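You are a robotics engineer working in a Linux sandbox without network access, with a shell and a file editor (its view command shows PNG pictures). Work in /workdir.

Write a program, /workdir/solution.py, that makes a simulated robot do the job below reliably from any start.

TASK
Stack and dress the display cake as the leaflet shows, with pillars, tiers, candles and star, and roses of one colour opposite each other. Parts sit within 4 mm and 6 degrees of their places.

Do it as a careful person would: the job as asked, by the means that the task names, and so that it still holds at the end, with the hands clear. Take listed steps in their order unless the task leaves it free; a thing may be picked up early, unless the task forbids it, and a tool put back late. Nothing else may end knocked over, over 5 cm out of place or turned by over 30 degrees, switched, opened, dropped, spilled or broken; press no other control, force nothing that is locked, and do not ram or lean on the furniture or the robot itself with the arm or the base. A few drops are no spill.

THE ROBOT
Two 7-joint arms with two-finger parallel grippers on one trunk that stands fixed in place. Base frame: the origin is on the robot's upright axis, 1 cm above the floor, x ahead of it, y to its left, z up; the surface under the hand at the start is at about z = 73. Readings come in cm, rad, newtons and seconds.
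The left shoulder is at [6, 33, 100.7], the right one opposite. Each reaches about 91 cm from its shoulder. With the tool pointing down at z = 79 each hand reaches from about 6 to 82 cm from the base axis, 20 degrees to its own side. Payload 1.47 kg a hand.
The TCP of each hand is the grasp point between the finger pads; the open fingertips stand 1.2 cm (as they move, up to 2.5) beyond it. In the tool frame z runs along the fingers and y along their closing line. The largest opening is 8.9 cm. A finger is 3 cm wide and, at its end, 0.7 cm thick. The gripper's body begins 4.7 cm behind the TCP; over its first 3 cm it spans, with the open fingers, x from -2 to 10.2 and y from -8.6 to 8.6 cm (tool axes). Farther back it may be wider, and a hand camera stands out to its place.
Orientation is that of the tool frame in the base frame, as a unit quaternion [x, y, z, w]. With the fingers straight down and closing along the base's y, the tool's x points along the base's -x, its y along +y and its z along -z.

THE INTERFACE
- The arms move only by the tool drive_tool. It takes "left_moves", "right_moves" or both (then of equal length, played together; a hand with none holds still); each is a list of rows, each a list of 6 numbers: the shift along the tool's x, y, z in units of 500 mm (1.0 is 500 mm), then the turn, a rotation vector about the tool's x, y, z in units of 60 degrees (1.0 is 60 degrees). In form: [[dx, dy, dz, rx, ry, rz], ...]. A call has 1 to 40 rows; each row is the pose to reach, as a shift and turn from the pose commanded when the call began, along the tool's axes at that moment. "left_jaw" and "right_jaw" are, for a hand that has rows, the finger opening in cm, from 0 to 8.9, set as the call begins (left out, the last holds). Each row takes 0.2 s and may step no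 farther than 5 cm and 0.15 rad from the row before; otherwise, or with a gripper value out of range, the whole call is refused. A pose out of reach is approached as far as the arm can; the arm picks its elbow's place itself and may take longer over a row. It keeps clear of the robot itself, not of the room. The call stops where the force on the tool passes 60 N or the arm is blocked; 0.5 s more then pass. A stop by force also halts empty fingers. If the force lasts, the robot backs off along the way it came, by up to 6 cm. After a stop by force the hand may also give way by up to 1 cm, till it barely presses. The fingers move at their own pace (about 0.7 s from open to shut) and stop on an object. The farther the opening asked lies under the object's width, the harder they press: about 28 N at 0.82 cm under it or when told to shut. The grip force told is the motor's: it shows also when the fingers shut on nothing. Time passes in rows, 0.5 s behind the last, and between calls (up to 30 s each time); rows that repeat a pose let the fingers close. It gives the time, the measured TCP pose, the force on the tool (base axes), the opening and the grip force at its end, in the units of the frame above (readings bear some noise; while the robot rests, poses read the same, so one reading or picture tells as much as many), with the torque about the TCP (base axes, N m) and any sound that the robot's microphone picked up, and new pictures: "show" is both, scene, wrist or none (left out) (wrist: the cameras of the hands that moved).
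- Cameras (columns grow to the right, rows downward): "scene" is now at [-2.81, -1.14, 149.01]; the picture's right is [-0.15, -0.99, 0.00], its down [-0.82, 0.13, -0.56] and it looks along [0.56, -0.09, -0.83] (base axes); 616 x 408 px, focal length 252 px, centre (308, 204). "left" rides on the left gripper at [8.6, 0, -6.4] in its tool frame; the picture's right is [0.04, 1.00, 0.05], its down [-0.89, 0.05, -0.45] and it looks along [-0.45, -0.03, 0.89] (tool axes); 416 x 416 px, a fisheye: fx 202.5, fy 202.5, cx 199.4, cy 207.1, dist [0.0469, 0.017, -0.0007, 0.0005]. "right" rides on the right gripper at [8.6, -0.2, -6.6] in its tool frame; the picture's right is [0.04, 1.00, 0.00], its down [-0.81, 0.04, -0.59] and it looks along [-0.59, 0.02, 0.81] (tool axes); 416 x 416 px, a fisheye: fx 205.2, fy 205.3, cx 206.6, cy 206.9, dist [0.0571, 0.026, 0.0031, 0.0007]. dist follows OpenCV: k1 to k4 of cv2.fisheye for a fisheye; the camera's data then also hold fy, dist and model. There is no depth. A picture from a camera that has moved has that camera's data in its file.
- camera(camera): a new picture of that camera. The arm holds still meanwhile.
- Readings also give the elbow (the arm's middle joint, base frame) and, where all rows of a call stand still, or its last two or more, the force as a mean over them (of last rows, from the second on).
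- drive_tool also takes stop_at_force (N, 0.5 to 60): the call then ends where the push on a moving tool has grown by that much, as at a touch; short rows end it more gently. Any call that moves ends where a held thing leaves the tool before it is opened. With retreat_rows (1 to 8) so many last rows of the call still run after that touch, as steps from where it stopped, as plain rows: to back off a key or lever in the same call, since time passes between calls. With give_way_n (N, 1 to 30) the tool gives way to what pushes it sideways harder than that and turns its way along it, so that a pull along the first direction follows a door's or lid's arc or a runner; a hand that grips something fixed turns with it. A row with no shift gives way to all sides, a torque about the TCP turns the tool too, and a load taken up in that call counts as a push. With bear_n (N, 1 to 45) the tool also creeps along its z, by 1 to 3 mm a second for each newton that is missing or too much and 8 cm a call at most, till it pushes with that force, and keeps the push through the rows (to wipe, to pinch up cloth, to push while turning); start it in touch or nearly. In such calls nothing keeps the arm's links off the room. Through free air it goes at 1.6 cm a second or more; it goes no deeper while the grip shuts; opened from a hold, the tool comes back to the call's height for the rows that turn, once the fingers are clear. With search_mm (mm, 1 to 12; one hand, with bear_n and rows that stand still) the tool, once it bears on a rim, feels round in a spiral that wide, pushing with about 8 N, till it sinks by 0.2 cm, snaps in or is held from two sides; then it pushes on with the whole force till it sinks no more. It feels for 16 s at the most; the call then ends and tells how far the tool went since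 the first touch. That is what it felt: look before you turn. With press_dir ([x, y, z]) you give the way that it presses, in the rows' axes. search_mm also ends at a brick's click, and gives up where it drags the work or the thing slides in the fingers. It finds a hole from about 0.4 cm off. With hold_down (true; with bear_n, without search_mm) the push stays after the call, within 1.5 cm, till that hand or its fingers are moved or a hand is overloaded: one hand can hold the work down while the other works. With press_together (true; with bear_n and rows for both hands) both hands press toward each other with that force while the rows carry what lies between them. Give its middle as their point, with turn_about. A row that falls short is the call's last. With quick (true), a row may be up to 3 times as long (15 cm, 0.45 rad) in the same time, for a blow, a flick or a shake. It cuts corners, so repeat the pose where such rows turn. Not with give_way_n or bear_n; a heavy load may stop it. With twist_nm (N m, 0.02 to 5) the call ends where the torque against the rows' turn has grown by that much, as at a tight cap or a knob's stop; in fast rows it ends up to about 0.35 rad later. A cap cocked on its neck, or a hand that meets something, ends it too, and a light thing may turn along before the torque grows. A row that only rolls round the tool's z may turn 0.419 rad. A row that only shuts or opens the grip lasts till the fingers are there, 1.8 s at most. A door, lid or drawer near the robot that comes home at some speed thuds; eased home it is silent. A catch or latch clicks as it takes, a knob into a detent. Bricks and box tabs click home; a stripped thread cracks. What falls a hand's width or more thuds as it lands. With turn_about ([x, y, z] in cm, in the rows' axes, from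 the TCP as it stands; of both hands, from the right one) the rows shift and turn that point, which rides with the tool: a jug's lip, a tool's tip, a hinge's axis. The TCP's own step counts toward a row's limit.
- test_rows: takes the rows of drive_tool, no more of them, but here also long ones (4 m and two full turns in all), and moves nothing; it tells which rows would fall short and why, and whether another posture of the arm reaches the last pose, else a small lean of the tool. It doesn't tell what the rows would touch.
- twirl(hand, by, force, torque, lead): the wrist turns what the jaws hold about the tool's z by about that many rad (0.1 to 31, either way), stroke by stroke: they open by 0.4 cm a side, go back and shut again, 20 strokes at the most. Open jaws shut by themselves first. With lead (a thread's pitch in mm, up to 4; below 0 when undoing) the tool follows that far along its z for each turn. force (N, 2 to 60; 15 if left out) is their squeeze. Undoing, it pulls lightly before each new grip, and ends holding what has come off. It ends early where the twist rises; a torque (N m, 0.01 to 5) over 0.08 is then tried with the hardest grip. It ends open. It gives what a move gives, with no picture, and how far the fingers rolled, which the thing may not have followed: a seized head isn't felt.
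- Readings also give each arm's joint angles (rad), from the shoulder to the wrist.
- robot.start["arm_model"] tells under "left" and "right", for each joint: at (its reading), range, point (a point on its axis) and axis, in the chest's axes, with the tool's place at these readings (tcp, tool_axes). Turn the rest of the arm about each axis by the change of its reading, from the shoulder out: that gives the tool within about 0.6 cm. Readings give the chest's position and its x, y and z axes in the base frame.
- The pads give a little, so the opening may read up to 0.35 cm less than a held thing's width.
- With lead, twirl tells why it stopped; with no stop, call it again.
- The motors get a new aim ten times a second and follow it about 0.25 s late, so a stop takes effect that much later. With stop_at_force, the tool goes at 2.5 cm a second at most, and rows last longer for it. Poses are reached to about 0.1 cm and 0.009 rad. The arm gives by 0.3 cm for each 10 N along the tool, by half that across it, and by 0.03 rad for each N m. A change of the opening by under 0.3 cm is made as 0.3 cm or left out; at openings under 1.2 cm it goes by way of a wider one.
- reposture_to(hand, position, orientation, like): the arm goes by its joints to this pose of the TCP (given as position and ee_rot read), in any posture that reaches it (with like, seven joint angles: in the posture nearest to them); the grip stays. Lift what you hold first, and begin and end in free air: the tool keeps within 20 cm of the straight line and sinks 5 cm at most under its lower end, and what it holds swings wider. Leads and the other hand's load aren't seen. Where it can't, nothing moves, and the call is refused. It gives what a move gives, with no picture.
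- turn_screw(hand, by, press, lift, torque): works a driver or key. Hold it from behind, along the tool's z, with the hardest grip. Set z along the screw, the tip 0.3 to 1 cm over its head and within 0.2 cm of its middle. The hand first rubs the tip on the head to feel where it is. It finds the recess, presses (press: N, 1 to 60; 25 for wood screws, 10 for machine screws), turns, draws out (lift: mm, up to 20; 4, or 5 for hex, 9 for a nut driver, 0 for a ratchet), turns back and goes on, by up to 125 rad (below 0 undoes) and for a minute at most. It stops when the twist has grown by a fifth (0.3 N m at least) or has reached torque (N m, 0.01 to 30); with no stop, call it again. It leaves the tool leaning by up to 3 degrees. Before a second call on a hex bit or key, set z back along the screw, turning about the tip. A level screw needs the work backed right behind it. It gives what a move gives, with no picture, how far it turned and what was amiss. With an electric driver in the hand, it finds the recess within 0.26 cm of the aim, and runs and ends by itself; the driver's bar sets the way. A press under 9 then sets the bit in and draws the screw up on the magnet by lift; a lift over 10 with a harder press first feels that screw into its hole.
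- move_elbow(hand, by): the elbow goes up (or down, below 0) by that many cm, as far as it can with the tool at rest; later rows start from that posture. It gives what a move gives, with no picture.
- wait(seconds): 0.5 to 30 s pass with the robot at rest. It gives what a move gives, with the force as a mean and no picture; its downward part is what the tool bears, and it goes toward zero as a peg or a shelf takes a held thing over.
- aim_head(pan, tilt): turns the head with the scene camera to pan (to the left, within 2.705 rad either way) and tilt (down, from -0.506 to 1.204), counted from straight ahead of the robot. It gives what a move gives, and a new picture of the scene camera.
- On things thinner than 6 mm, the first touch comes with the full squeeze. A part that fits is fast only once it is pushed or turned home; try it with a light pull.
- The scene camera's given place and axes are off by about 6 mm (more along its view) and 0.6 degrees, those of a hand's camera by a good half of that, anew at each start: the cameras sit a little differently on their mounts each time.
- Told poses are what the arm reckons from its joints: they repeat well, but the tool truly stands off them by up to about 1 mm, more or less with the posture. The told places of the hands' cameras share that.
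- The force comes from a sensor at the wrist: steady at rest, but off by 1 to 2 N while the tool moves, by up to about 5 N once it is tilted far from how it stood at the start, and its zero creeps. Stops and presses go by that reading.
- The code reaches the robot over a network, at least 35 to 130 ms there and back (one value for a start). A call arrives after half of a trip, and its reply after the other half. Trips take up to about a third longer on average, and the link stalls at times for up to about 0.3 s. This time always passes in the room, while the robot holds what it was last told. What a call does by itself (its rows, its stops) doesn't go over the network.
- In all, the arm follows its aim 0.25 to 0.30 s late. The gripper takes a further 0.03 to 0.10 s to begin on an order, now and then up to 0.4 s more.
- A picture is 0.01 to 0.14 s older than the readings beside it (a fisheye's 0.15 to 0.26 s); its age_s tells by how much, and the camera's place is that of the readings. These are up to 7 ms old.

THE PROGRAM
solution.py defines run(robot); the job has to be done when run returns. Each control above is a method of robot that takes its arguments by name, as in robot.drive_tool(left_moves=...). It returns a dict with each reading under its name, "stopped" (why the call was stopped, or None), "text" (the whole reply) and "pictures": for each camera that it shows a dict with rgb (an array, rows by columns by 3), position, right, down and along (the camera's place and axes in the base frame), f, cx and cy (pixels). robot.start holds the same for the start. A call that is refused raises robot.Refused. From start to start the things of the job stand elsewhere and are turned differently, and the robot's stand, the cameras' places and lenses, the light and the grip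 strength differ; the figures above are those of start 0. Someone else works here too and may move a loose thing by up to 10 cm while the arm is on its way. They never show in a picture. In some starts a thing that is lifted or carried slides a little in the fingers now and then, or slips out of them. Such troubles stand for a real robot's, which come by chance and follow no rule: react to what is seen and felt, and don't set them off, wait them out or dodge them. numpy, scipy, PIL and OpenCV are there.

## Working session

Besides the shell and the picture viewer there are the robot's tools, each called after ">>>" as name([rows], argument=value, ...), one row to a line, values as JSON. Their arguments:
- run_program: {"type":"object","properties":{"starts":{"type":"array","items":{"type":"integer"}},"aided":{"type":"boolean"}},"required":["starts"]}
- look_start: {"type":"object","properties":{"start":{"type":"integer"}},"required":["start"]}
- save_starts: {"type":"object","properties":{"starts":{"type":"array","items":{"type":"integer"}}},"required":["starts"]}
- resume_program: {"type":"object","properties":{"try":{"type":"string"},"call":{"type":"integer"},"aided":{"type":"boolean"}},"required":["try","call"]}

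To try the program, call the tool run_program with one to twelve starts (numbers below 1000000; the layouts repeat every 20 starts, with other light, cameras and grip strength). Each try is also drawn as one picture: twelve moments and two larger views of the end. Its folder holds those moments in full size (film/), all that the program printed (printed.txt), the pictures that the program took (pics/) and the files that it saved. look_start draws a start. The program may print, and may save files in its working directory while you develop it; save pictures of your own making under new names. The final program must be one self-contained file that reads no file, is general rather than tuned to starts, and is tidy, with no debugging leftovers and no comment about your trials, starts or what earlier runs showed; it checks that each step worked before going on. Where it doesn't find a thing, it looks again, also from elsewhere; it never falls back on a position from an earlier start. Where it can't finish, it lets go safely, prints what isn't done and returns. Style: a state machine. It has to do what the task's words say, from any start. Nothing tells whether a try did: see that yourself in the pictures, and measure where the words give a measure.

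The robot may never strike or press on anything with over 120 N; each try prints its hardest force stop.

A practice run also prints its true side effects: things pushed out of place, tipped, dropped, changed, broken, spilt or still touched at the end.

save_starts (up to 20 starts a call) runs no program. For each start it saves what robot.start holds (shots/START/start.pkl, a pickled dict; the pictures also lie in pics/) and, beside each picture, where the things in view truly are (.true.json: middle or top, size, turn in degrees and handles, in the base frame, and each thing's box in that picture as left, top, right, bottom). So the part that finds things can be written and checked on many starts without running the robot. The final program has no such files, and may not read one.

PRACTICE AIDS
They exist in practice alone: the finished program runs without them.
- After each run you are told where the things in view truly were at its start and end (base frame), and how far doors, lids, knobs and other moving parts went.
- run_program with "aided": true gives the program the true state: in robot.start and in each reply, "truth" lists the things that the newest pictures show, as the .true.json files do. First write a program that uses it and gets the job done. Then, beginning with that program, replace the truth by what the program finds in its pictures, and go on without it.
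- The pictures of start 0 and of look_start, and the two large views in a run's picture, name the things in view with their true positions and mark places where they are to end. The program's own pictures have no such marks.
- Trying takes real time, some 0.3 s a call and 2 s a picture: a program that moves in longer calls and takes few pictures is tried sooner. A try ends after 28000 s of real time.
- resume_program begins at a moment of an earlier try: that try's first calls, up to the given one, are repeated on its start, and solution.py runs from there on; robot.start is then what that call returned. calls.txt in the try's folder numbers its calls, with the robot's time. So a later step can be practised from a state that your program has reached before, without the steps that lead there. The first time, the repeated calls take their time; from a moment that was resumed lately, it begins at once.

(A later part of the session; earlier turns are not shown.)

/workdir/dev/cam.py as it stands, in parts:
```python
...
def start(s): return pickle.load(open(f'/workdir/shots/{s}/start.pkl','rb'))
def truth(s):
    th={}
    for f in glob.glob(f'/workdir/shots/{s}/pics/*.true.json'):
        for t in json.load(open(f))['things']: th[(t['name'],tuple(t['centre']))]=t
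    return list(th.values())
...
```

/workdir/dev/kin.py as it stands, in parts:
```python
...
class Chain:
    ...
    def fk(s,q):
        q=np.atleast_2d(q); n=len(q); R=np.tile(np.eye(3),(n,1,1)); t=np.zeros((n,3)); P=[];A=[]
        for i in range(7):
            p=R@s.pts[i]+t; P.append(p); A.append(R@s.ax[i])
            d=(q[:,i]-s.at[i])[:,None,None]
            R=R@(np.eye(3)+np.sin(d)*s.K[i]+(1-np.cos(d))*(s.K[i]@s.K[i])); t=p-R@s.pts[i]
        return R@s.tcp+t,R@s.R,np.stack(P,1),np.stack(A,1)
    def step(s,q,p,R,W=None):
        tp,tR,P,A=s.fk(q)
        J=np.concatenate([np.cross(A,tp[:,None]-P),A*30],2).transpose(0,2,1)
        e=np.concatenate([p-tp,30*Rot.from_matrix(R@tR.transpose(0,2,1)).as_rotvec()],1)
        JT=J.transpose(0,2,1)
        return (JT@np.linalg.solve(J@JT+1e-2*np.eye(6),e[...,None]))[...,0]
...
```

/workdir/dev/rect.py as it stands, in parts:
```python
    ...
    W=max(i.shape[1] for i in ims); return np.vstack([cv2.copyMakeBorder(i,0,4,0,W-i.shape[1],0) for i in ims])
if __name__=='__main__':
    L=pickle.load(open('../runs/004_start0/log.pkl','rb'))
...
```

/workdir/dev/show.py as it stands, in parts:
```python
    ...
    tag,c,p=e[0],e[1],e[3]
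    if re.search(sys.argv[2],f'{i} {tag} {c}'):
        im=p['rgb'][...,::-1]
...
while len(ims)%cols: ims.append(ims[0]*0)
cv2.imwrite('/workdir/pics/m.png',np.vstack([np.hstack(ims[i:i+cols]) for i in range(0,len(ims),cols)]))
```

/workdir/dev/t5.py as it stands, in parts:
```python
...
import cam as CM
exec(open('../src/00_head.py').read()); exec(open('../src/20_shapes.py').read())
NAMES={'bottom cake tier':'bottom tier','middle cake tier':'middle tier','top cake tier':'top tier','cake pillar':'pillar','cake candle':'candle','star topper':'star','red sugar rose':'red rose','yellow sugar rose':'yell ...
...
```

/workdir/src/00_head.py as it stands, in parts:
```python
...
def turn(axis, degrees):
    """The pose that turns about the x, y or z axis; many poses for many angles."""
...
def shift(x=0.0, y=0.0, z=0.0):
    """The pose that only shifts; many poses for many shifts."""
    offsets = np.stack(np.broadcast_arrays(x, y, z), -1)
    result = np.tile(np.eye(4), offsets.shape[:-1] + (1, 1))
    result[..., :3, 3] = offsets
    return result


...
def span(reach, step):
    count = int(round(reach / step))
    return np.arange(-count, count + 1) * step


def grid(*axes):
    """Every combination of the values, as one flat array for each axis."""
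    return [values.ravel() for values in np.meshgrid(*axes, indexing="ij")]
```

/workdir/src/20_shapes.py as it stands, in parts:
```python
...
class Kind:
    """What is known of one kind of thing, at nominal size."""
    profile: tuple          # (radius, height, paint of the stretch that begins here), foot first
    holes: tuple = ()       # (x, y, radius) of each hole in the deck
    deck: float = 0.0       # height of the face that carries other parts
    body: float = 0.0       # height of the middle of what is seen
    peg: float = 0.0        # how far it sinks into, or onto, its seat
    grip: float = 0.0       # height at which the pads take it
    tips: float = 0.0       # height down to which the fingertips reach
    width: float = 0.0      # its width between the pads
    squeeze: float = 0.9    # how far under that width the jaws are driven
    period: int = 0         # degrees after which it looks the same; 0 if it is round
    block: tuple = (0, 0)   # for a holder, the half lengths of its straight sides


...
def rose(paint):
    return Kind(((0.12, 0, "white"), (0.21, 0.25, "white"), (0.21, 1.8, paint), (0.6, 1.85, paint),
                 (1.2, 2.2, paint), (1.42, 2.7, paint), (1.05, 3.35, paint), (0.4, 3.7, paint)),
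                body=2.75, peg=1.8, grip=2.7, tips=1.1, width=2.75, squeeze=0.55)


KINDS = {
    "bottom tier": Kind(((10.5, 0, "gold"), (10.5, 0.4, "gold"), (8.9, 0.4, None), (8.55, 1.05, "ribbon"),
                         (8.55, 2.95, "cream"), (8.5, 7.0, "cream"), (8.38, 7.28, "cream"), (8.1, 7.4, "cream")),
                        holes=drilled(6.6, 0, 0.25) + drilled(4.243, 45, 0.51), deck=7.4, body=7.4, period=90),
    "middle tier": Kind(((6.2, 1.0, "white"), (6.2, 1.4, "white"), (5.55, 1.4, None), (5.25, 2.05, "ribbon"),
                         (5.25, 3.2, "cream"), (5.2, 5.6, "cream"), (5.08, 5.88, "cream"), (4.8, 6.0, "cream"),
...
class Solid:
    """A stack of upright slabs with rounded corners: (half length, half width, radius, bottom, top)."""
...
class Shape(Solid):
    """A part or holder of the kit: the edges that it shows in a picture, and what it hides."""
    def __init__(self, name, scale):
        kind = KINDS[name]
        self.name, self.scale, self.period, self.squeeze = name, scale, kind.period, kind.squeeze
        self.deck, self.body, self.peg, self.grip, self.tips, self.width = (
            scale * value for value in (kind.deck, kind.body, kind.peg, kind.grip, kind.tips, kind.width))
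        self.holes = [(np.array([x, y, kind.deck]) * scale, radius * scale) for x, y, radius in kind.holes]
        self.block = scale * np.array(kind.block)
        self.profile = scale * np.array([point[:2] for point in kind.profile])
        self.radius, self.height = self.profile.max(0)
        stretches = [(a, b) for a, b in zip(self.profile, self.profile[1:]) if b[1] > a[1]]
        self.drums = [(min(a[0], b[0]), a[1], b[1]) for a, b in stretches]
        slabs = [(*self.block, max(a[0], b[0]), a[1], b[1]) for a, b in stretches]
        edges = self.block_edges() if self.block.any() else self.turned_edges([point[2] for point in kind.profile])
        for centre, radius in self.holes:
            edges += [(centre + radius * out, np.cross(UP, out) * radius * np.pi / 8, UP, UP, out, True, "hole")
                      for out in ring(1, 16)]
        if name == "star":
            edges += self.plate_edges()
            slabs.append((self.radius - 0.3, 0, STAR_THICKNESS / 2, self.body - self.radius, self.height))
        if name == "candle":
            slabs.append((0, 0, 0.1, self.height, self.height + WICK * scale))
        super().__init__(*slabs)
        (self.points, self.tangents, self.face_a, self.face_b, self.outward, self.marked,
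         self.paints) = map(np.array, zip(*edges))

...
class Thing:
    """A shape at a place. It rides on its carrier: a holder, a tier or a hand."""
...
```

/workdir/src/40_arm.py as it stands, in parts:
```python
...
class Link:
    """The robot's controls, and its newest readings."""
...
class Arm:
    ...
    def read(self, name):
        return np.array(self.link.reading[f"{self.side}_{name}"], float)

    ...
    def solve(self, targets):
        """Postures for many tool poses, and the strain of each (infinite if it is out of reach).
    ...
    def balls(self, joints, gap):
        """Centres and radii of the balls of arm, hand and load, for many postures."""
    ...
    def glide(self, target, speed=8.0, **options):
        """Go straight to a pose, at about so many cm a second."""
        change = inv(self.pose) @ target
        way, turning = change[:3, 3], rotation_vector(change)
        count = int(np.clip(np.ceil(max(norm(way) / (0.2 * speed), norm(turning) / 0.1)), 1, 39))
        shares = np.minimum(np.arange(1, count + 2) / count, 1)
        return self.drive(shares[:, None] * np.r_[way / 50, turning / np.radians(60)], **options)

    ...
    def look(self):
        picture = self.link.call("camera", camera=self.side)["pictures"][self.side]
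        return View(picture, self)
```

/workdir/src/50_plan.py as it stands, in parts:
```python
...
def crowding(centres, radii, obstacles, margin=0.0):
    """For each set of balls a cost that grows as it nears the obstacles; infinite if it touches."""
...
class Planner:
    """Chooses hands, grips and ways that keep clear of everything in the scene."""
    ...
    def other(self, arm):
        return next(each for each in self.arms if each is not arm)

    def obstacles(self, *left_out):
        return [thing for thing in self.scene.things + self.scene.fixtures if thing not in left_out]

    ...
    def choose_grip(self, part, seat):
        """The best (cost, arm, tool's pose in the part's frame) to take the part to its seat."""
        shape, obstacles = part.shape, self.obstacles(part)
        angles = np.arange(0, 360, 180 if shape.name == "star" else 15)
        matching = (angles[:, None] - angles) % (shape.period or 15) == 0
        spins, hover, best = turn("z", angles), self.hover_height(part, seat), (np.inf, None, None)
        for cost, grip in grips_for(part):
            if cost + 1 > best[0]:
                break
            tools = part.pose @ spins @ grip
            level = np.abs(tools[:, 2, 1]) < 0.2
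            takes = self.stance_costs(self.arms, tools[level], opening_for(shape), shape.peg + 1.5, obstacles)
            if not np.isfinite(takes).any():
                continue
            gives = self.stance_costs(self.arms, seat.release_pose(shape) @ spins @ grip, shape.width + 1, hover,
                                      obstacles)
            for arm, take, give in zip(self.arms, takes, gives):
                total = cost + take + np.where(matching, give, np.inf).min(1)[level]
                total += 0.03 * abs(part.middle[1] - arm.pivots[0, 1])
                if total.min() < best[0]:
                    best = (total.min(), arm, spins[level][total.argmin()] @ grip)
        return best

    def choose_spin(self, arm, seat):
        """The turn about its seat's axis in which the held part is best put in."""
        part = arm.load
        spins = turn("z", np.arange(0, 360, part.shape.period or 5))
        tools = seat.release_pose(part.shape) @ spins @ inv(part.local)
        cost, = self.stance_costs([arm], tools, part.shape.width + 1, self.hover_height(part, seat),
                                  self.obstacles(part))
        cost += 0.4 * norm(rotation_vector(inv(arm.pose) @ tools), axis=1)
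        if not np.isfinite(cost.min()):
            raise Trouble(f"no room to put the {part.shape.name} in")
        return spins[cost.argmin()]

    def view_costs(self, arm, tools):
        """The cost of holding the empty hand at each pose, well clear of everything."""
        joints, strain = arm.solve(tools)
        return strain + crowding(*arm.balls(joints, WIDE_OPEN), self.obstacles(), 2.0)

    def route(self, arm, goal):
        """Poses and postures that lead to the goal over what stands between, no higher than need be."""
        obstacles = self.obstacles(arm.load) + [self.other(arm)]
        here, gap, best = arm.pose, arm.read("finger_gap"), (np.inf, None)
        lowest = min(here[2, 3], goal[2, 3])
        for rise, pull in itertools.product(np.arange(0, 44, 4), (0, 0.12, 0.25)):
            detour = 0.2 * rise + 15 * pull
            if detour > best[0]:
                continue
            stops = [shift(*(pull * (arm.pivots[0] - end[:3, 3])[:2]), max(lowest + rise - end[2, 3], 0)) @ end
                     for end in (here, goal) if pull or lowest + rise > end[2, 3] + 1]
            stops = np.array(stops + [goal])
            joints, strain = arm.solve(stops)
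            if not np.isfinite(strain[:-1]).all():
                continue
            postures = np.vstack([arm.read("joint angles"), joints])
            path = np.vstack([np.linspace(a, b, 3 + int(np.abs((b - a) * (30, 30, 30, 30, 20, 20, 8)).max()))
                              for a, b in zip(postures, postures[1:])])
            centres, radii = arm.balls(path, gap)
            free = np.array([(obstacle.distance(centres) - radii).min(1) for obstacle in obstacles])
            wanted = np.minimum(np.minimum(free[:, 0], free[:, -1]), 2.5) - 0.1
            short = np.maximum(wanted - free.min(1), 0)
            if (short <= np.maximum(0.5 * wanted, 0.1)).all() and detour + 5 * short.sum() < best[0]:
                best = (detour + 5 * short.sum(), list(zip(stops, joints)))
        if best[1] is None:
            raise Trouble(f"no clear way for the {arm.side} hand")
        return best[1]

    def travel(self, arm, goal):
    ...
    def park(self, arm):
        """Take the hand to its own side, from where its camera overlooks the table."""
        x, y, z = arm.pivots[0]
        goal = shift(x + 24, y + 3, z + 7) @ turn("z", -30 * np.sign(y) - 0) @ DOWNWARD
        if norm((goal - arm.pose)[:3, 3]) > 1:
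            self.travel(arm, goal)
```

```bash
cd /workdir/src && python - <<'E'
s=open('20_shapes.py').read()
s=s.replace('''    grip: float = 0.0 ''','''    drop: float = 0.0       # how much of that it slides by itself, once let go
    grip: float = 0.0 ''')
s=s.replace("body=2.75, peg=1.8, grip","body=2.75, peg=1.8, drop=0.95, grip")
s=s.replace('''        self.deck, self.body, self.peg, self.grip, self.tips, self.width = (
            scale * value for value in (kind.deck, kind.body, kind.peg, kind.grip, kind.tips, kind.width))''','''        self.deck, self.body, self.peg, self.drop, self.grip, self.tips, self.width = (
            scale * value for value in (kind.deck, kind.body, kind.peg, kind.drop, kind.grip, kind.tips, kind.width))''')
open('20_shapes.py','w').write(s)
s=open('50_plan.py').read()
s=s.replace("seat.release_pose(shape) @","seat.pose @ shift(z=shape.drop) @").replace("seat.release_pose(part.shape) @","seat.pose @ shift(z=part.shape.drop) @")
a=s.index('    def view_costs'); b=s.index('    def route')
s=s[:a]+'''    def viewpoints(self, arm, point, distance, count, variety):
        """Up to count poses, unlike each other, from which the hand's camera sees the point."""
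        ahead, aside, spin = grid((-15, 0, 15, 30, 45), span(22, 22), np.arange(0, 360, 30))
        aim = shift(0.3 * distance - 8.6, 0, 6.5 - 0.95 * distance)
        tools = shift(*point) @ turn("x", aside) @ turn("y", -ahead) @ turn("z", spin) @ DOWNWARD @ aim
        joints, cost = arm.solve(tools)
        cost += crowding(*arm.balls(joints, WIDE_OPEN), self.obstacles() + [self.other(arm)], 1.5)
        cost += np.hypot(ahead, aside) / 20 + 0.5 * (1 + tools[:, 0, 0])
        chosen, novelty = [], np.full(len(tools), np.pi)
        while len(chosen) < count and np.isfinite(cost.min()):
            pick = np.argmin(cost - variety * novelty)
            chosen.append(pick)
            cost[pick] = np.inf
            apart = norm((tools - tools[pick])[:, :3, :3], axis=1)
            novelty = np.minimum(novelty, apart[:, 0] + 1.5 * apart[:, 2])
        return tools[sorted(chosen, key=lambda i: joints[i, 6])]

'''+s[b:]
s=s.replace("np.sign(y) - 0)","np.sign(y))")
open('50_plan.py','w').write(s)
E
cat > 10_camera.py <<'E'
# ----------------------------------------------------------------------------------- cameras

class View:
    def __init__(self, picture, arm=None):
        self.picture, self.arm = picture, arm


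E
cat > ../dev/harness.py <<'E'


# ================================================================= development harness
import pickle as _pickle, time as _time, traceback as _tb
NAMES = {'bottom cake tier': 'bottom tier', 'middle cake tier': 'middle tier', 'top cake tier': 'top tier', 'cake pillar': 'pillar',
         'cake candle': 'candle', 'star topper': 'star', 'red sugar rose': 'red rose', 'yellow sugar rose': 'yellow rose',
         'pick holder': 'candle holder', 'pillar holder': 'pillar holder'}


class Proxy:
    def __init__(self, robot):
        self._r, self.start, self.Refused = robot, robot.start, robot.Refused
        self.log, self.tag, self.truth = [('start', '', {}, self._pack(robot.start))], '', []

    def _pack(self, reply):
        reply = dict(reply)
        if reply.get('pictures'):
            reply['pictures'] = {k: {**p, 'rgb': cv2.imencode('.png', p['rgb'])[1]} for k, p in reply['pictures'].items()}
        return reply

    def __getattr__(self, name):
        def call(**kw):
            try:
                reply = getattr(self._r, name)(**kw)
            except self._r.Refused as ex:
                self.log.append((name, self.tag, kw, {'refused': str(ex)}))
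                raise
            self.log.append((name, self.tag, kw, self._pack(reply)))
            if reply.get('pictures') and 'truth' in reply:
                self.truth = reply['truth']
            return reply
        return call

    def note(self, what, value):
        self.log.append(('note', self.tag, what, value))

    def save(self):
        _pickle.dump(self.log, open('log.pkl', 'wb'))
E
cat > ../dev/survey_run.py <<'E'


class TruthScene:
    def __init__(self, truth):
        self.things, self.fixtures = [], []
        c = [t for t in truth if t['name'] == 'bottom cake tier'][0]
        self.table = c['foot_top_z'][0]
        self.shapes = {n: Shape(n, c['size'][0] / 21) for n in KINDS}
        for t in truth:
            if t['name'] in NAMES:
                self.things.append(Thing(self.shapes[NAMES[t['name']]], shift(*t['centre'][:2], t['foot_top_z'][0]) @ turn('z', t['yaw'])))
            elif t['name'] == 'leaflet':
                self.fixtures.append(Thing(Solid((t['size'][0] / 2, t['size'][1] / 2, 0, 0, t['size'][2])), shift(*t['centre'][:2], self.table) @ turn('z', t['yaw'])))
        self.cake = [t for t in self.things if t.shape.name == 'bottom tier'][0]
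        if not self.fixtures:
            self.fixtures.append(Thing(Solid((10, 25, 0, 0, 29)), shift(c['centre'][0] + 28, c['centre'][1], self.table)))
        self.fixtures.append(Thing(Solid((200, 200, 0, -50, 0)), shift(z=self.table)))
        self.fixtures.append(Thing(Solid((200, 50, 0, 0, 300)), shift(0, -97, 0)))


def run(robot):
    px = Proxy(robot)
    try:
        link = Link(px)
        arms = [Arm(link, s) for s in ('left', 'right')]
        print(sorted(set(t['name'] for t in robot.start['truth'])))
        scene = TruthScene(robot.start['truth'])
        pl = Planner(arms, scene)
        px.tag = 'over'
        for a in arms:
            pl.park(a)
        link.call('aim_head', pan=-0.1, tilt=0.92)
        for a in arms:
            a.look()
        C = scene.cake.middle
        for a, sg in zip(arms, (1, -1)):
            px.tag = 'cal'
            for T in pl.viewpoints(a, C, 17, 7, 5):
                pl.travel(a, T); a.glide(a.pose); a.look()
            px.tag = 'side'
            for dx in (9, -9):
                for T in pl.viewpoints(a, (C[0] + dx, C[1] + sg * 23, scene.table), 30, 1, 0):
                    pl.travel(a, T); a.glide(a.pose); a.look()
            pl.park(a)
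    except Exception:
        print(_tb.format_exc())
    px.save()
E
cat > ../build.sh <<'E'
#!/bin/bash
# build.sh [extra dev files]
cd /workdir; cat src/*.py > solution.py
for f in "$@"; do cat dev/$f.py >> solution.py; done
python -c "import ast;ast.parse(open('/workdir/solution.py').read())"; wc -l solution.py
E
chmod +x ../build.sh; ../build.sh harness survey_run
cat > ../dev/fake.py <<'E'
import numpy as np, pickle
from scipy.spatial.transform import Rotation as Rot
import kin, cam
class Fake:
    class Refused(Exception): pass
    def __init__(s,st,truth):
        s.start=dict(st); s.start['truth']=truth; s.state=dict(st); s.state.pop('pictures'); s.ch={h:kin.Chain(st,h) for h in('left','right')}; s.n=0; s.width={}; s.miny=0; s.verbose=False
    def setq(s,h,q):
        tp,tR,P,A=s.ch[h].fk(q); s.state[h+'_joint angles']=list(np.ravel(q)); s.state[h+'_position']=list(tp[0]); s.state[h+'_ee_rot']=list(Rot.from_matrix(tR[0]).as_quat()); s.state[h+'_elbow']=P[0,3]
        if h=='right': s.miny=min(s.miny,P[0,3,1])
    def reply(s): s.n+=1; return {**s.state,'stopped':None,'text':''}
    def reposture_to(s,hand,position,orientation,like):
        for q in np.linspace(s.state[hand+'_joint angles'],like,12): s.setq(hand,q)
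        if s.verbose: print('  swing',hand,np.round(position,1),np.round(like,2))
        return s.reply()
    def drive_tool(s,**kw):
        for h in('left','right'):
            if h+'_moves' in kw:
                q=np.array([s.state[h+'_joint angles']]); tp,tR,_,_=s.ch[h].fk(q)
                for r in kw[h+'_moves']:
                    r=np.array(r); p=tp+tR[0]@r[:3]*50; R=tR@Rot.from_rotvec(r[3:]*np.pi/3).as_matrix()
                    for _ in range(2): q=q+s.ch[h].step(q,p,R)
                s.setq(h,q)
                if h+'_jaw' in kw:
                    w=s.width.get(h,0); j=kw[h+'_jaw']; s.state[h+'_finger_gap']=max(j,w); s.state[h+'_finger_force']=20 if j<w else 0.1
        return s.reply()
    def camera(s,camera): return {'stopped':None,'pictures':{camera:s.start['pictures'][camera]}}
    def aim_head(s,**k): return {**s.reply(),'pictures':{'scene':s.start['pictures']['scene']}}
    def wait(s,**k): return s.reply()
E
cd ../dev && python - <<'E'
import sys,time; sys.path.insert(0,'..')
import solution as S, cam, fake
for i in range(20):
    f=fake.Fake(cam.start(i),cam.truth(i)); f.verbose=i in(18,); t=time.time(); S.print=lambda *a:[print(*a) if 'Trace' in str(a) else 0]; S.run(f); print(i,f.n,round(f.miny,1),f.start['right_elbow'][1],round(time.time()-t,1))
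E
```

```text
753 solution.py
0 46 -39.1 -39.09 1.0
1 46 -39.5 -39.49 0.9
2 47 -36.5 -36.5 1.0
3 42 -35.8 -35.79 0.8
4 48 -38.0 -38.01 1.0
5 50 -40.9 -40.9 1.0
6 52 -40.6 -40.59 1.0
7 42 -39.3 -39.29 0.8
8 43 -37.9 -37.92 0.9
9 47 -34.8 -34.8 0.9
10 43 -37.7 -37.69 0.9
11 45 -37.6 -37.6 0.9
12 41 -35.1 -35.11 0.8
13 46 -36.8 -36.71 0.9
14 44 -34.8 -34.8 0.9
15 42 -30.9 -23.49 0.8
16 50 -37.9 -37.87 1.0
17 43 -32.4 -24.11 0.8
  swing left [ 30.   36.  107.7] [-0.12 -0.81  0.    2.38  0.    1.57  2.49]
  swing right [ 30.  -30.  107.7] [-0.25 -0.84  0.22  2.38  0.17  1.59  2.52]
  swing left [62.3 -9.7 88.4] [ 0.84  0.62 -0.13  1.65 -1.05  0.5  -2.59]
  swing left [68.3 -5.  90.4] [ 0.6   0.84 -0.02  1.06 -0.15  1.03 -1.97]
  swing left [67.9  0.2 87.9] [ 0.36  0.79  0.04  1.22  0.38  1.02 -1.37]
  swing left [63.1 -6.6 89.4] [ 0.82  0.76 -0.06  1.28 -0.68  1.06 -0.57]
  swing left [62.5 -5.  88.8] [ 0.65  0.64 -0.02  1.44 -0.19  0.86  0.22]
  swing left [64.9 -4.7 89.9] [0.45 0.74 0.04 1.26 0.37 1.   0.82]
  swing left [58.6 -8.3 88.3] [ 0.94  0.62 -0.1   1.61 -1.05  0.89  1.4 ]
  swing left [58.6 -8.3 84.3] [ 0.94  0.69 -0.1   1.61 -1.09  0.85  1.47]
  swing left [58.6 -8.3 88.3] [ 0.94  0.62 -0.1   1.61 -1.05  0.89  1.4 ]
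  swing left [70.9 16.1 94.6] [ 0.28  0.52 -0.01  1.47 -0.08  0.9  -2.3 ]
  swing left [58.6 16.1 95.4] [ 0.31  0.28  0.    1.72 -0.    1.14 -2.31]
  swing left [ 30.   36.  107.7] [-0.12 -0.81  0.    2.38  0.    1.57  2.49]
  swing right [66.1 -2.9 89.7] [ 0.68  0.61 -0.08  1.53 -0.73  0.89 -2.18]
  swing right [69.6 -9.7 90. ] [ 0.35  0.83 -0.    1.02  0.    1.29 -1.74]
  swing right [ 66.2 -13.1  88.1] [ 0.17  0.58  0.04  1.54  0.43  0.98 -1.07]
  swing right [62.5 -5.1 88.9] [ 0.64  0.61 -0.04  1.47 -0.49  1.1   0.27]
  swing right [64.9 -5.  90. ] [ 0.44  0.7  -0.    1.24  0.    1.2   0.97]
  swing right [67.9 -7.1 90.6] [0.26 0.67 0.04 1.33 0.4  1.06 1.68]
  swing right [59.8 -1.8 88.4] [ 0.27  0.49  0.52  1.89 -1.43  0.95  2.58]
  swing right [59.8 -1.8 84.4] [ 0.27  0.58  0.52  1.88 -1.52  0.96  2.66]
  swing right [59.8 -1.8 88.4] [ 0.27  0.49  0.52  1.89 -1.43  0.95  2.58]
  swing right [ 70.8 -21.8  93. ] [ 0.33  0.57 -0.04  1.45 -0.49  1.03 -2.66]
  swing right [ 58.5 -21.5  93.8] [ 0.23  0.35  0.15  1.68 -0.43  1.29 -2.6 ]
  swing right [ 30.  -30.  107.7] [-0.25 -0.84  0.22  2.38  0.17  1.59  2.52]
18 45 -32.8 -21.59 0.9
19 41 -40.2 -40.2 0.8
```

>>> run_program(starts=[0,18], aided=true)

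```text
start 0: the program ran to its end; ended at 115 s after 66 calls; force stops 0; side effects: none; picture: runs/007_start0/film.png
truly, at the start (base frame, cm): bottom cake tier middle [55.7, -5.3, 76.9], turned -65.0 degrees; cake pillar middle [55.7, 24.0, 78.6], turned -153.0 degrees; cake pillar middle [61.9, 25.0, 78.6], turned 179.0 degrees; cake pillar middle [56.6, 17.8, 78.6], turned -95.0 degrees; cake pillar middle [62.9, 18.7, 78.6], turned 89.0 degrees; yellow sugar rose middle [42.9, -27.1, 75.0], turned -172.0 degrees; red sugar rose middle [41.6, -10.3, 75.0], turned -150.0 degrees; yellow sugar rose middle [59.3, -34.9, 75.0], turned -92.0 degrees; red sugar rose middle [38.7, -34.6, 75.0], turned 40.0 degrees; middle cake tier middle [39.9, 19.1, 77.6], turned -164.0 degrees; top cake tier middle [37.7, -2.3, 75.5], turned 32.0 degrees; cake candle middle [56.6, -20.9, 78.3], turned -70.0 degrees; cake candle middle [57.5, -26.1, 78.3], turned 109.0 degrees; cake candle middle [62.8, -19.8, 78.3], turned -161.0 degrees; cake candle middle [64.6, -30.2, 78.3], turned -38.0 degrees; star topper middle [63.7, -25.0, 78.4], turned -120.0 degrees
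truly, at the end (base frame, cm): bottom cake tier middle [55.7, -5.3, 76.9], turned -65.0 degrees; cake pillar middle [55.7, 24.0, 78.6], turned -153.0 degrees; cake pillar middle [61.9, 25.0, 78.6], turned 179.0 degrees; cake pillar middle [56.6, 17.8, 78.6], turned -95.0 degrees; cake pillar middle [62.9, 18.7, 78.6], turned 89.0 degrees; yellow sugar rose middle [42.9, -27.1, 75.0], turned -172.0 degrees; red sugar rose middle [41.6, -10.3, 75.0], turned -150.0 degrees; yellow sugar rose middle [59.3, -34.9, 75.0], turned -92.0 degrees; red sugar rose middle [38.7, -34.6, 75.0], turned 40.0 degrees; middle cake tier middle [39.9, 19.1, 77.6], turned -164.0 degrees; top cake tier middle [37.7, -2.3, 75.5], turned 32.0 degrees; cake candle middle [56.6, -20.9, 78.3], turned -70.0 degrees; cake candle middle [57.5, -26.1, 78.3], turned 109.0 degrees; cake candle middle [62.8, -19.8, 78.3], turned -161.0 degrees; cake candle middle [64.6, -30.2, 78.3], turned -38.0 degrees; star topper middle [63.7, -25.0, 78.4], turned -120.0 degrees
['bottom cake tier', 'cake candle', 'cake pillar', 'middle cake tier', 'red sugar rose', 'star topper', 'top cake tier', 'yellow sugar rose']

start 18: the program ran to its end; ended at 98 s after 65 calls; force stops 0; side effects: none; picture: runs/007_start18/film.png
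truly, at the start (base frame, cm): bottom cake tier middle [67.9, -6.7, 76.9], turned 7.0 degrees; cake pillar middle [69.0, 16.7, 78.3], turned -103.0 degrees; cake pillar middle [74.2, 18.9, 78.3], turned -96.0 degrees; cake pillar middle [71.2, 11.5, 78.3], turned -123.0 degrees; cake pillar middle [76.3, 13.7, 78.3], turned -36.0 degrees; red sugar rose middle [50.4, -37.5, 75.2], turned 166.0 degrees; yellow sugar rose middle [69.2, -44.2, 75.2], turned 122.0 degrees; red sugar rose middle [41.2, -37.9, 75.2], turned -45.0 degrees; yellow sugar rose middle [62.6, -48.2, 75.2], turned 74.0 degrees; middle cake tier middle [49.4, -22.6, 77.5], turned 88.0 degrees; top cake tier middle [47.9, -2.4, 75.6], turned -44.0 degrees; cake candle middle [68.0, -21.7, 78.1], turned 41.0 degrees; cake candle middle [66.9, -26.3, 78.1], turned 174.0 degrees; cake candle middle [73.5, -23.1, 78.1], turned 61.0 degrees; cake candle middle [71.2, -32.1, 78.1], turned 80.0 degrees; star topper middle [72.3, -27.6, 78.2], turned -141.0 degrees
truly, at the end (base frame, cm): bottom cake tier middle [67.9, -6.7, 76.9], turned 7.0 degrees; cake pillar middle [69.0, 16.7, 78.3], turned -103.0 degrees; cake pillar middle [74.2, 18.9, 78.3], turned -96.0 degrees; cake pillar middle [71.2, 11.5, 78.3], turned -123.0 degrees; cake pillar middle [76.3, 13.7, 78.3], turned -36.0 degrees; red sugar rose middle [50.4, -37.5, 75.2], turned 166.0 degrees; yellow sugar rose middle [69.2, -44.2, 75.2], turned 122.0 degrees; red sugar rose middle [41.2, -37.9, 75.2], turned -45.0 degrees; yellow sugar rose middle [62.6, -48.2, 75.2], turned 74.0 degrees; middle cake tier middle [49.4, -22.6, 77.5], turned 88.0 degrees; top cake tier middle [47.9, -2.4, 75.6], turned -44.0 degrees; cake candle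 middle [68.0, -21.7, 78.1], turned 41.0 degrees; cake candle middle [66.9, -26.3, 78.1], turned 174.0 degrees; cake candle middle [73.5, -23.1, 78.1], turned 61.0 degrees; cake candle middle [71.2, -32.1, 78.1], turned 80.0 degrees; star topper middle [72.3, -27.6, 78.2], turned -141.0 degrees
['bottom cake tier', 'cake candle', 'cake pillar', 'middle cake tier', 'red sugar rose', 'star topper', 'top cake tier', 'yellow sugar rose']
```

```bash
cd /workdir/dev && cat > logs.py <<'E'
import pickle, cv2, numpy as np, glob, re, sys
def load(run):
    L=pickle.load(open(f'/workdir/runs/{run}/log.pkl','rb'))
    for e in L:
        if isinstance(e[3],dict):
            for p in (e[3].get('pictures') or {}).values(): p['rgb']=cv2.imdecode(p['rgb'],1)
    return L
def shots(L):
    "list of (index, tag, camera, picture, reading, truth)"
    rd={}; out=[]
    for i,(name,tag,kw,r) in enumerate(L):
        if name=='note' or 'refused' in r: continue
        rd={**rd,**r}
        for c,p in (r.get('pictures') or {}).items(): out.append((i,tag,c,p,rd,r.get('truth')))
    return out
def sheet(ims,cols,out='/workdir/pics/m.png'):
    H=max(i.shape[0] for i in ims);W=max(i.shape[1] for i in ims)
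    ims=[cv2.copyMakeBorder(i,0,H-i.shape[0],0,W-i.shape[1],0) for i in ims]
    while len(ims)%cols: ims.append(ims[0]*0)
    cv2.imwrite(out,np.vstack([np.hstack(ims[i:i+cols]) for i in range(0,len(ims),cols)]))
if __name__=='__main__':
    ims=[]
    for run in sys.argv[1].split(','):
      for i,tag,c,p,rd,tr in shots(load(run)):
        if re.search(sys.argv[2],f'{i} {tag} {c}'):
            im=p['rgb'][...,::-1]
            im=im[::-1,::-1] if c!='scene' else im[:,100:516]
            if len(sys.argv)>5:
                x0,y0,x1,y1=map(int,sys.argv[5].split(',')); im=im[y0:y1,x0:x1]
            sc=float(sys.argv[4]); im=cv2.resize(im,None,fx=sc,fy=sc,interpolation=cv2.INTER_CUBIC if sc>=1 else cv2.INTER_AREA); cv2.putText(im,f'{i} {tag} {c[0]}',(3,14),0,0.45,(0,255,0),1); ims.append(im)
    sheet(ims,int(sys.argv[3]))
E
python - <<'E'
from logs import *
L=load('007_start18')
print(set(t['name'] for s in shots(L) for t in s[5] or []))
print([e for e in L if 'refused' in e[3]])
for e in L[1:12]: print(e[0],e[3].get('clock'),e[3].get('stopped'))
B=pickle.load(open('../runs/005_start0/log.pkl','rb'))
print(set(t['name'] for s in B for t in s[4] or []))
E
cat ../start0/pics/000_scene.json | head -c 1500; ls ../start0/pics ../runs/002_start1/*; python - <<'E'
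import json
d=json.load(open('/workdir/shots/3/pics/000_scene.true.json')); print(d.keys()); print({k:v for k,v in d.items() if k!='things'})
E
python logs.py 007_start18 'over|cal|side' 6 0.75
```

```text
{'star topper', 'bottom cake tier', 'cake pillar', 'red sugar rose', 'top cake tier', 'yellow sugar rose', 'middle cake tier', 'cake candle'}
[]
reposture_to 6.7 None
reposture_to 8.3 None
aim_head 9.4 None
camera None None
camera None None
reposture_to 16.3 None
drive_tool 17.4 None
camera None None
reposture_to 19.4 None
drive_tool 20.4 None
camera None None
{'star topper', 'leaflet', 'bottom cake tier', 'cake pillar', 'red sugar rose', 'top cake tier', 'yellow sugar rose', 'middle cake tier', 'pick holder', 'cake candle', 'pillar holder'}
{"position": [-2.81, -1.14, 149.01], "right": [-0.1528, -0.9883, 0.0], "down": [-0.8155, 0.1261, -0.5648], "along": [0.5582, -0.0863, -0.8252], "f": 251.6, "cx": 308.0, "cy": 204.0, "age_s": 0.022}../runs/002_start1/pics:
000_left.json
000_left.png
000_right.json
000_right.png
000_scene.json
000_scene.png

../start0/pics:
000_left.json
000_left.png
000_right.json
000_right.png
000_scene.json
000_scene.png
dict_keys(['time_s', 'things'])
{'time_s': 0.0}
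```

View /workdir/pics/m.png

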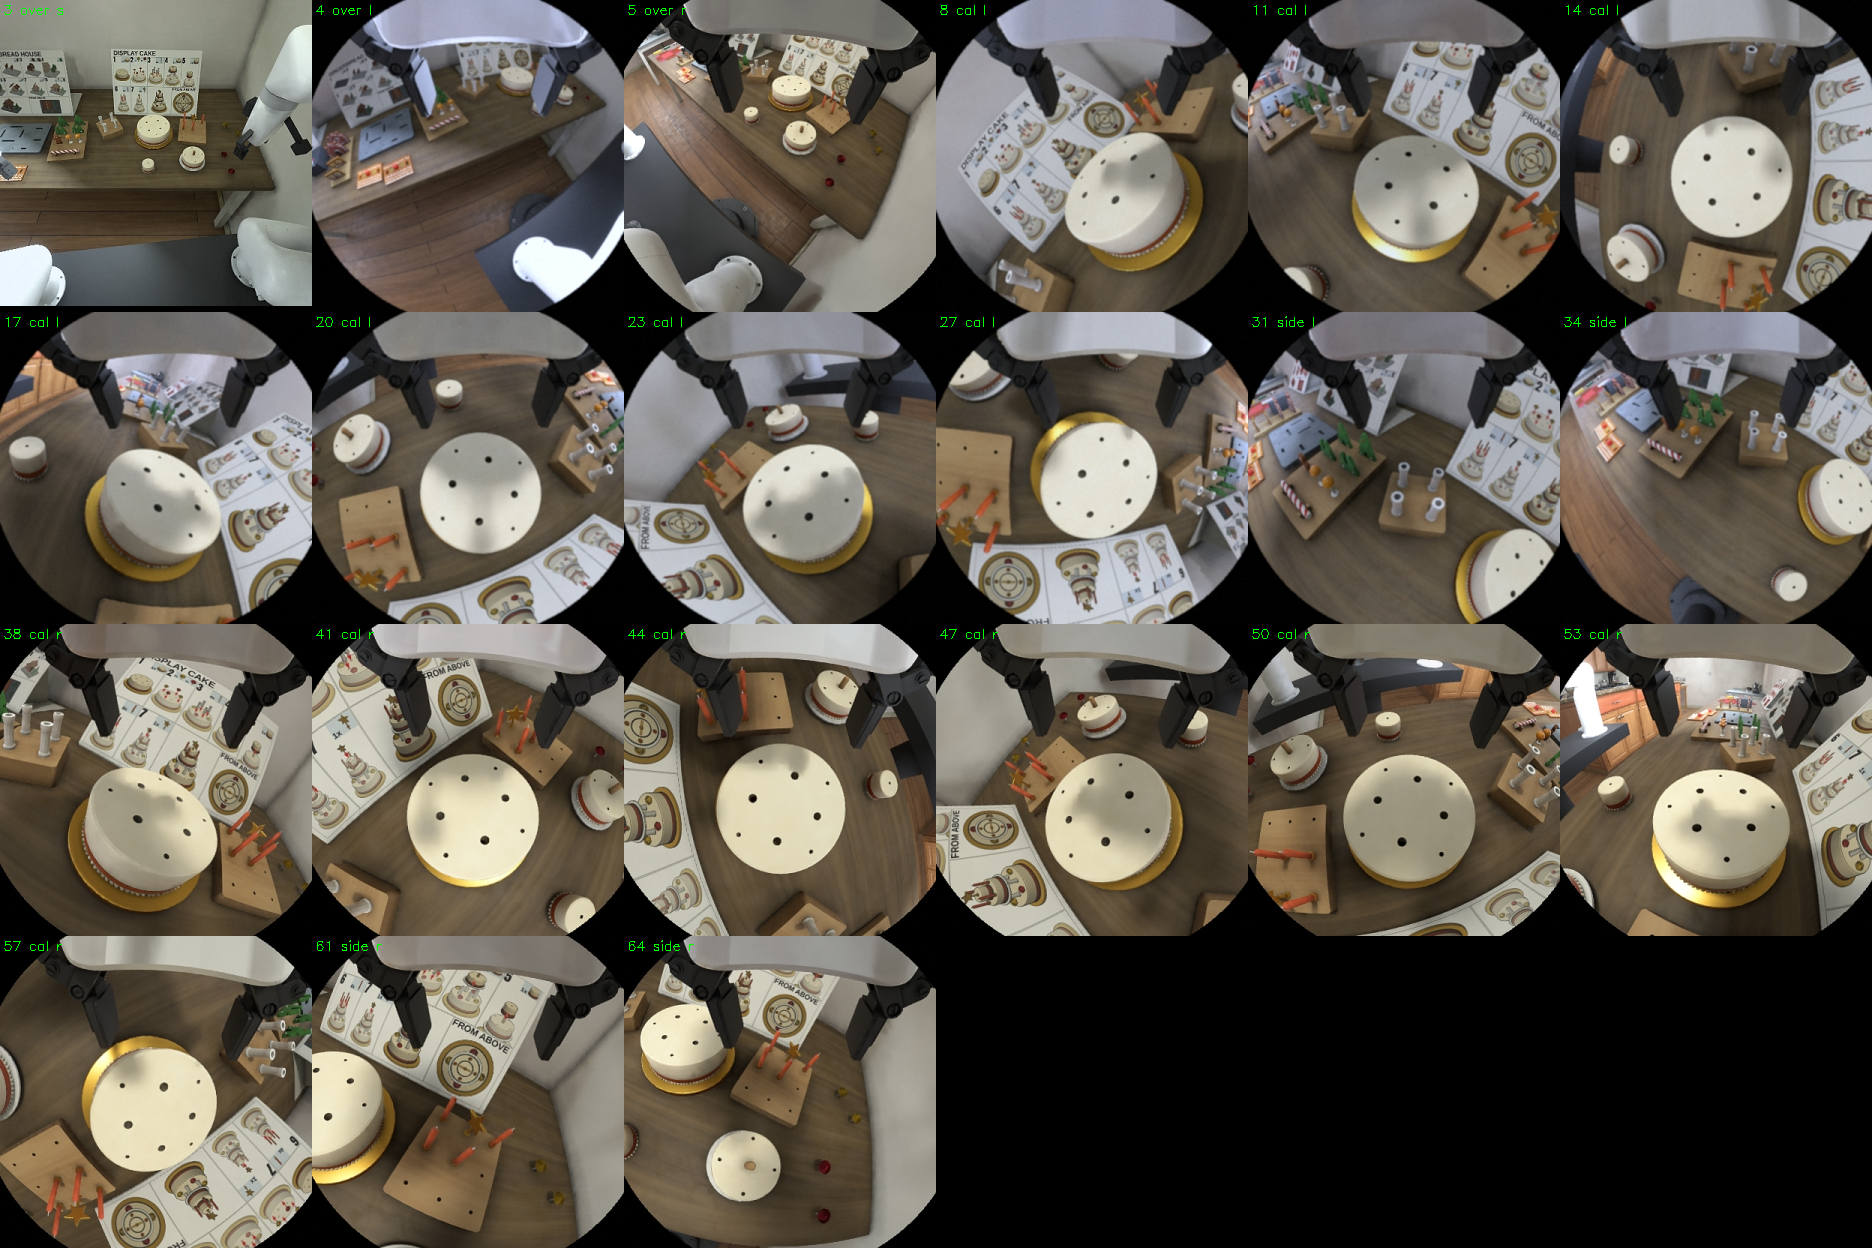

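```bash
cd /workdir && python - <<'E'
s=open('dev/survey_run.py').read()
s=s.replace("        print(sorted(set(t['name'] for t in robot.start['truth'])))\n","")
s=s.replace("for dx in (9, -9):","for dx, dy in ((12, 26), (-3, 30), (-16, 20)):").replace("sg * 23, scene.table), 30,","sg * dy - 4, scene.table), 28,")
s=s.replace("aim_head', pan=-0.1, tilt=0.92","aim_head', pan=-0.15, tilt=0.92")
open('dev/survey_run.py','w').write(s)
E
./build.sh harness survey_run; cd dev; python - <<'E'
import sys,time; sys.path.insert(0,'..')
import solution as S, cam, fake
for i in range(20):
    f=fake.Fake(cam.start(i),cam.truth(i)); S.run(f); print(i,f.n,end='; ')
E
```

```text
752 solution.py
0 49; 1 50; 2 51; 3 46; 4 50; 5 54; 6 54; 7 46; 8 51; 9 49; 10 47; 11 51; 12 47; 13 50; 14 51; 15 48; 16 54; 17 47; 18 49; 19 45; 
```

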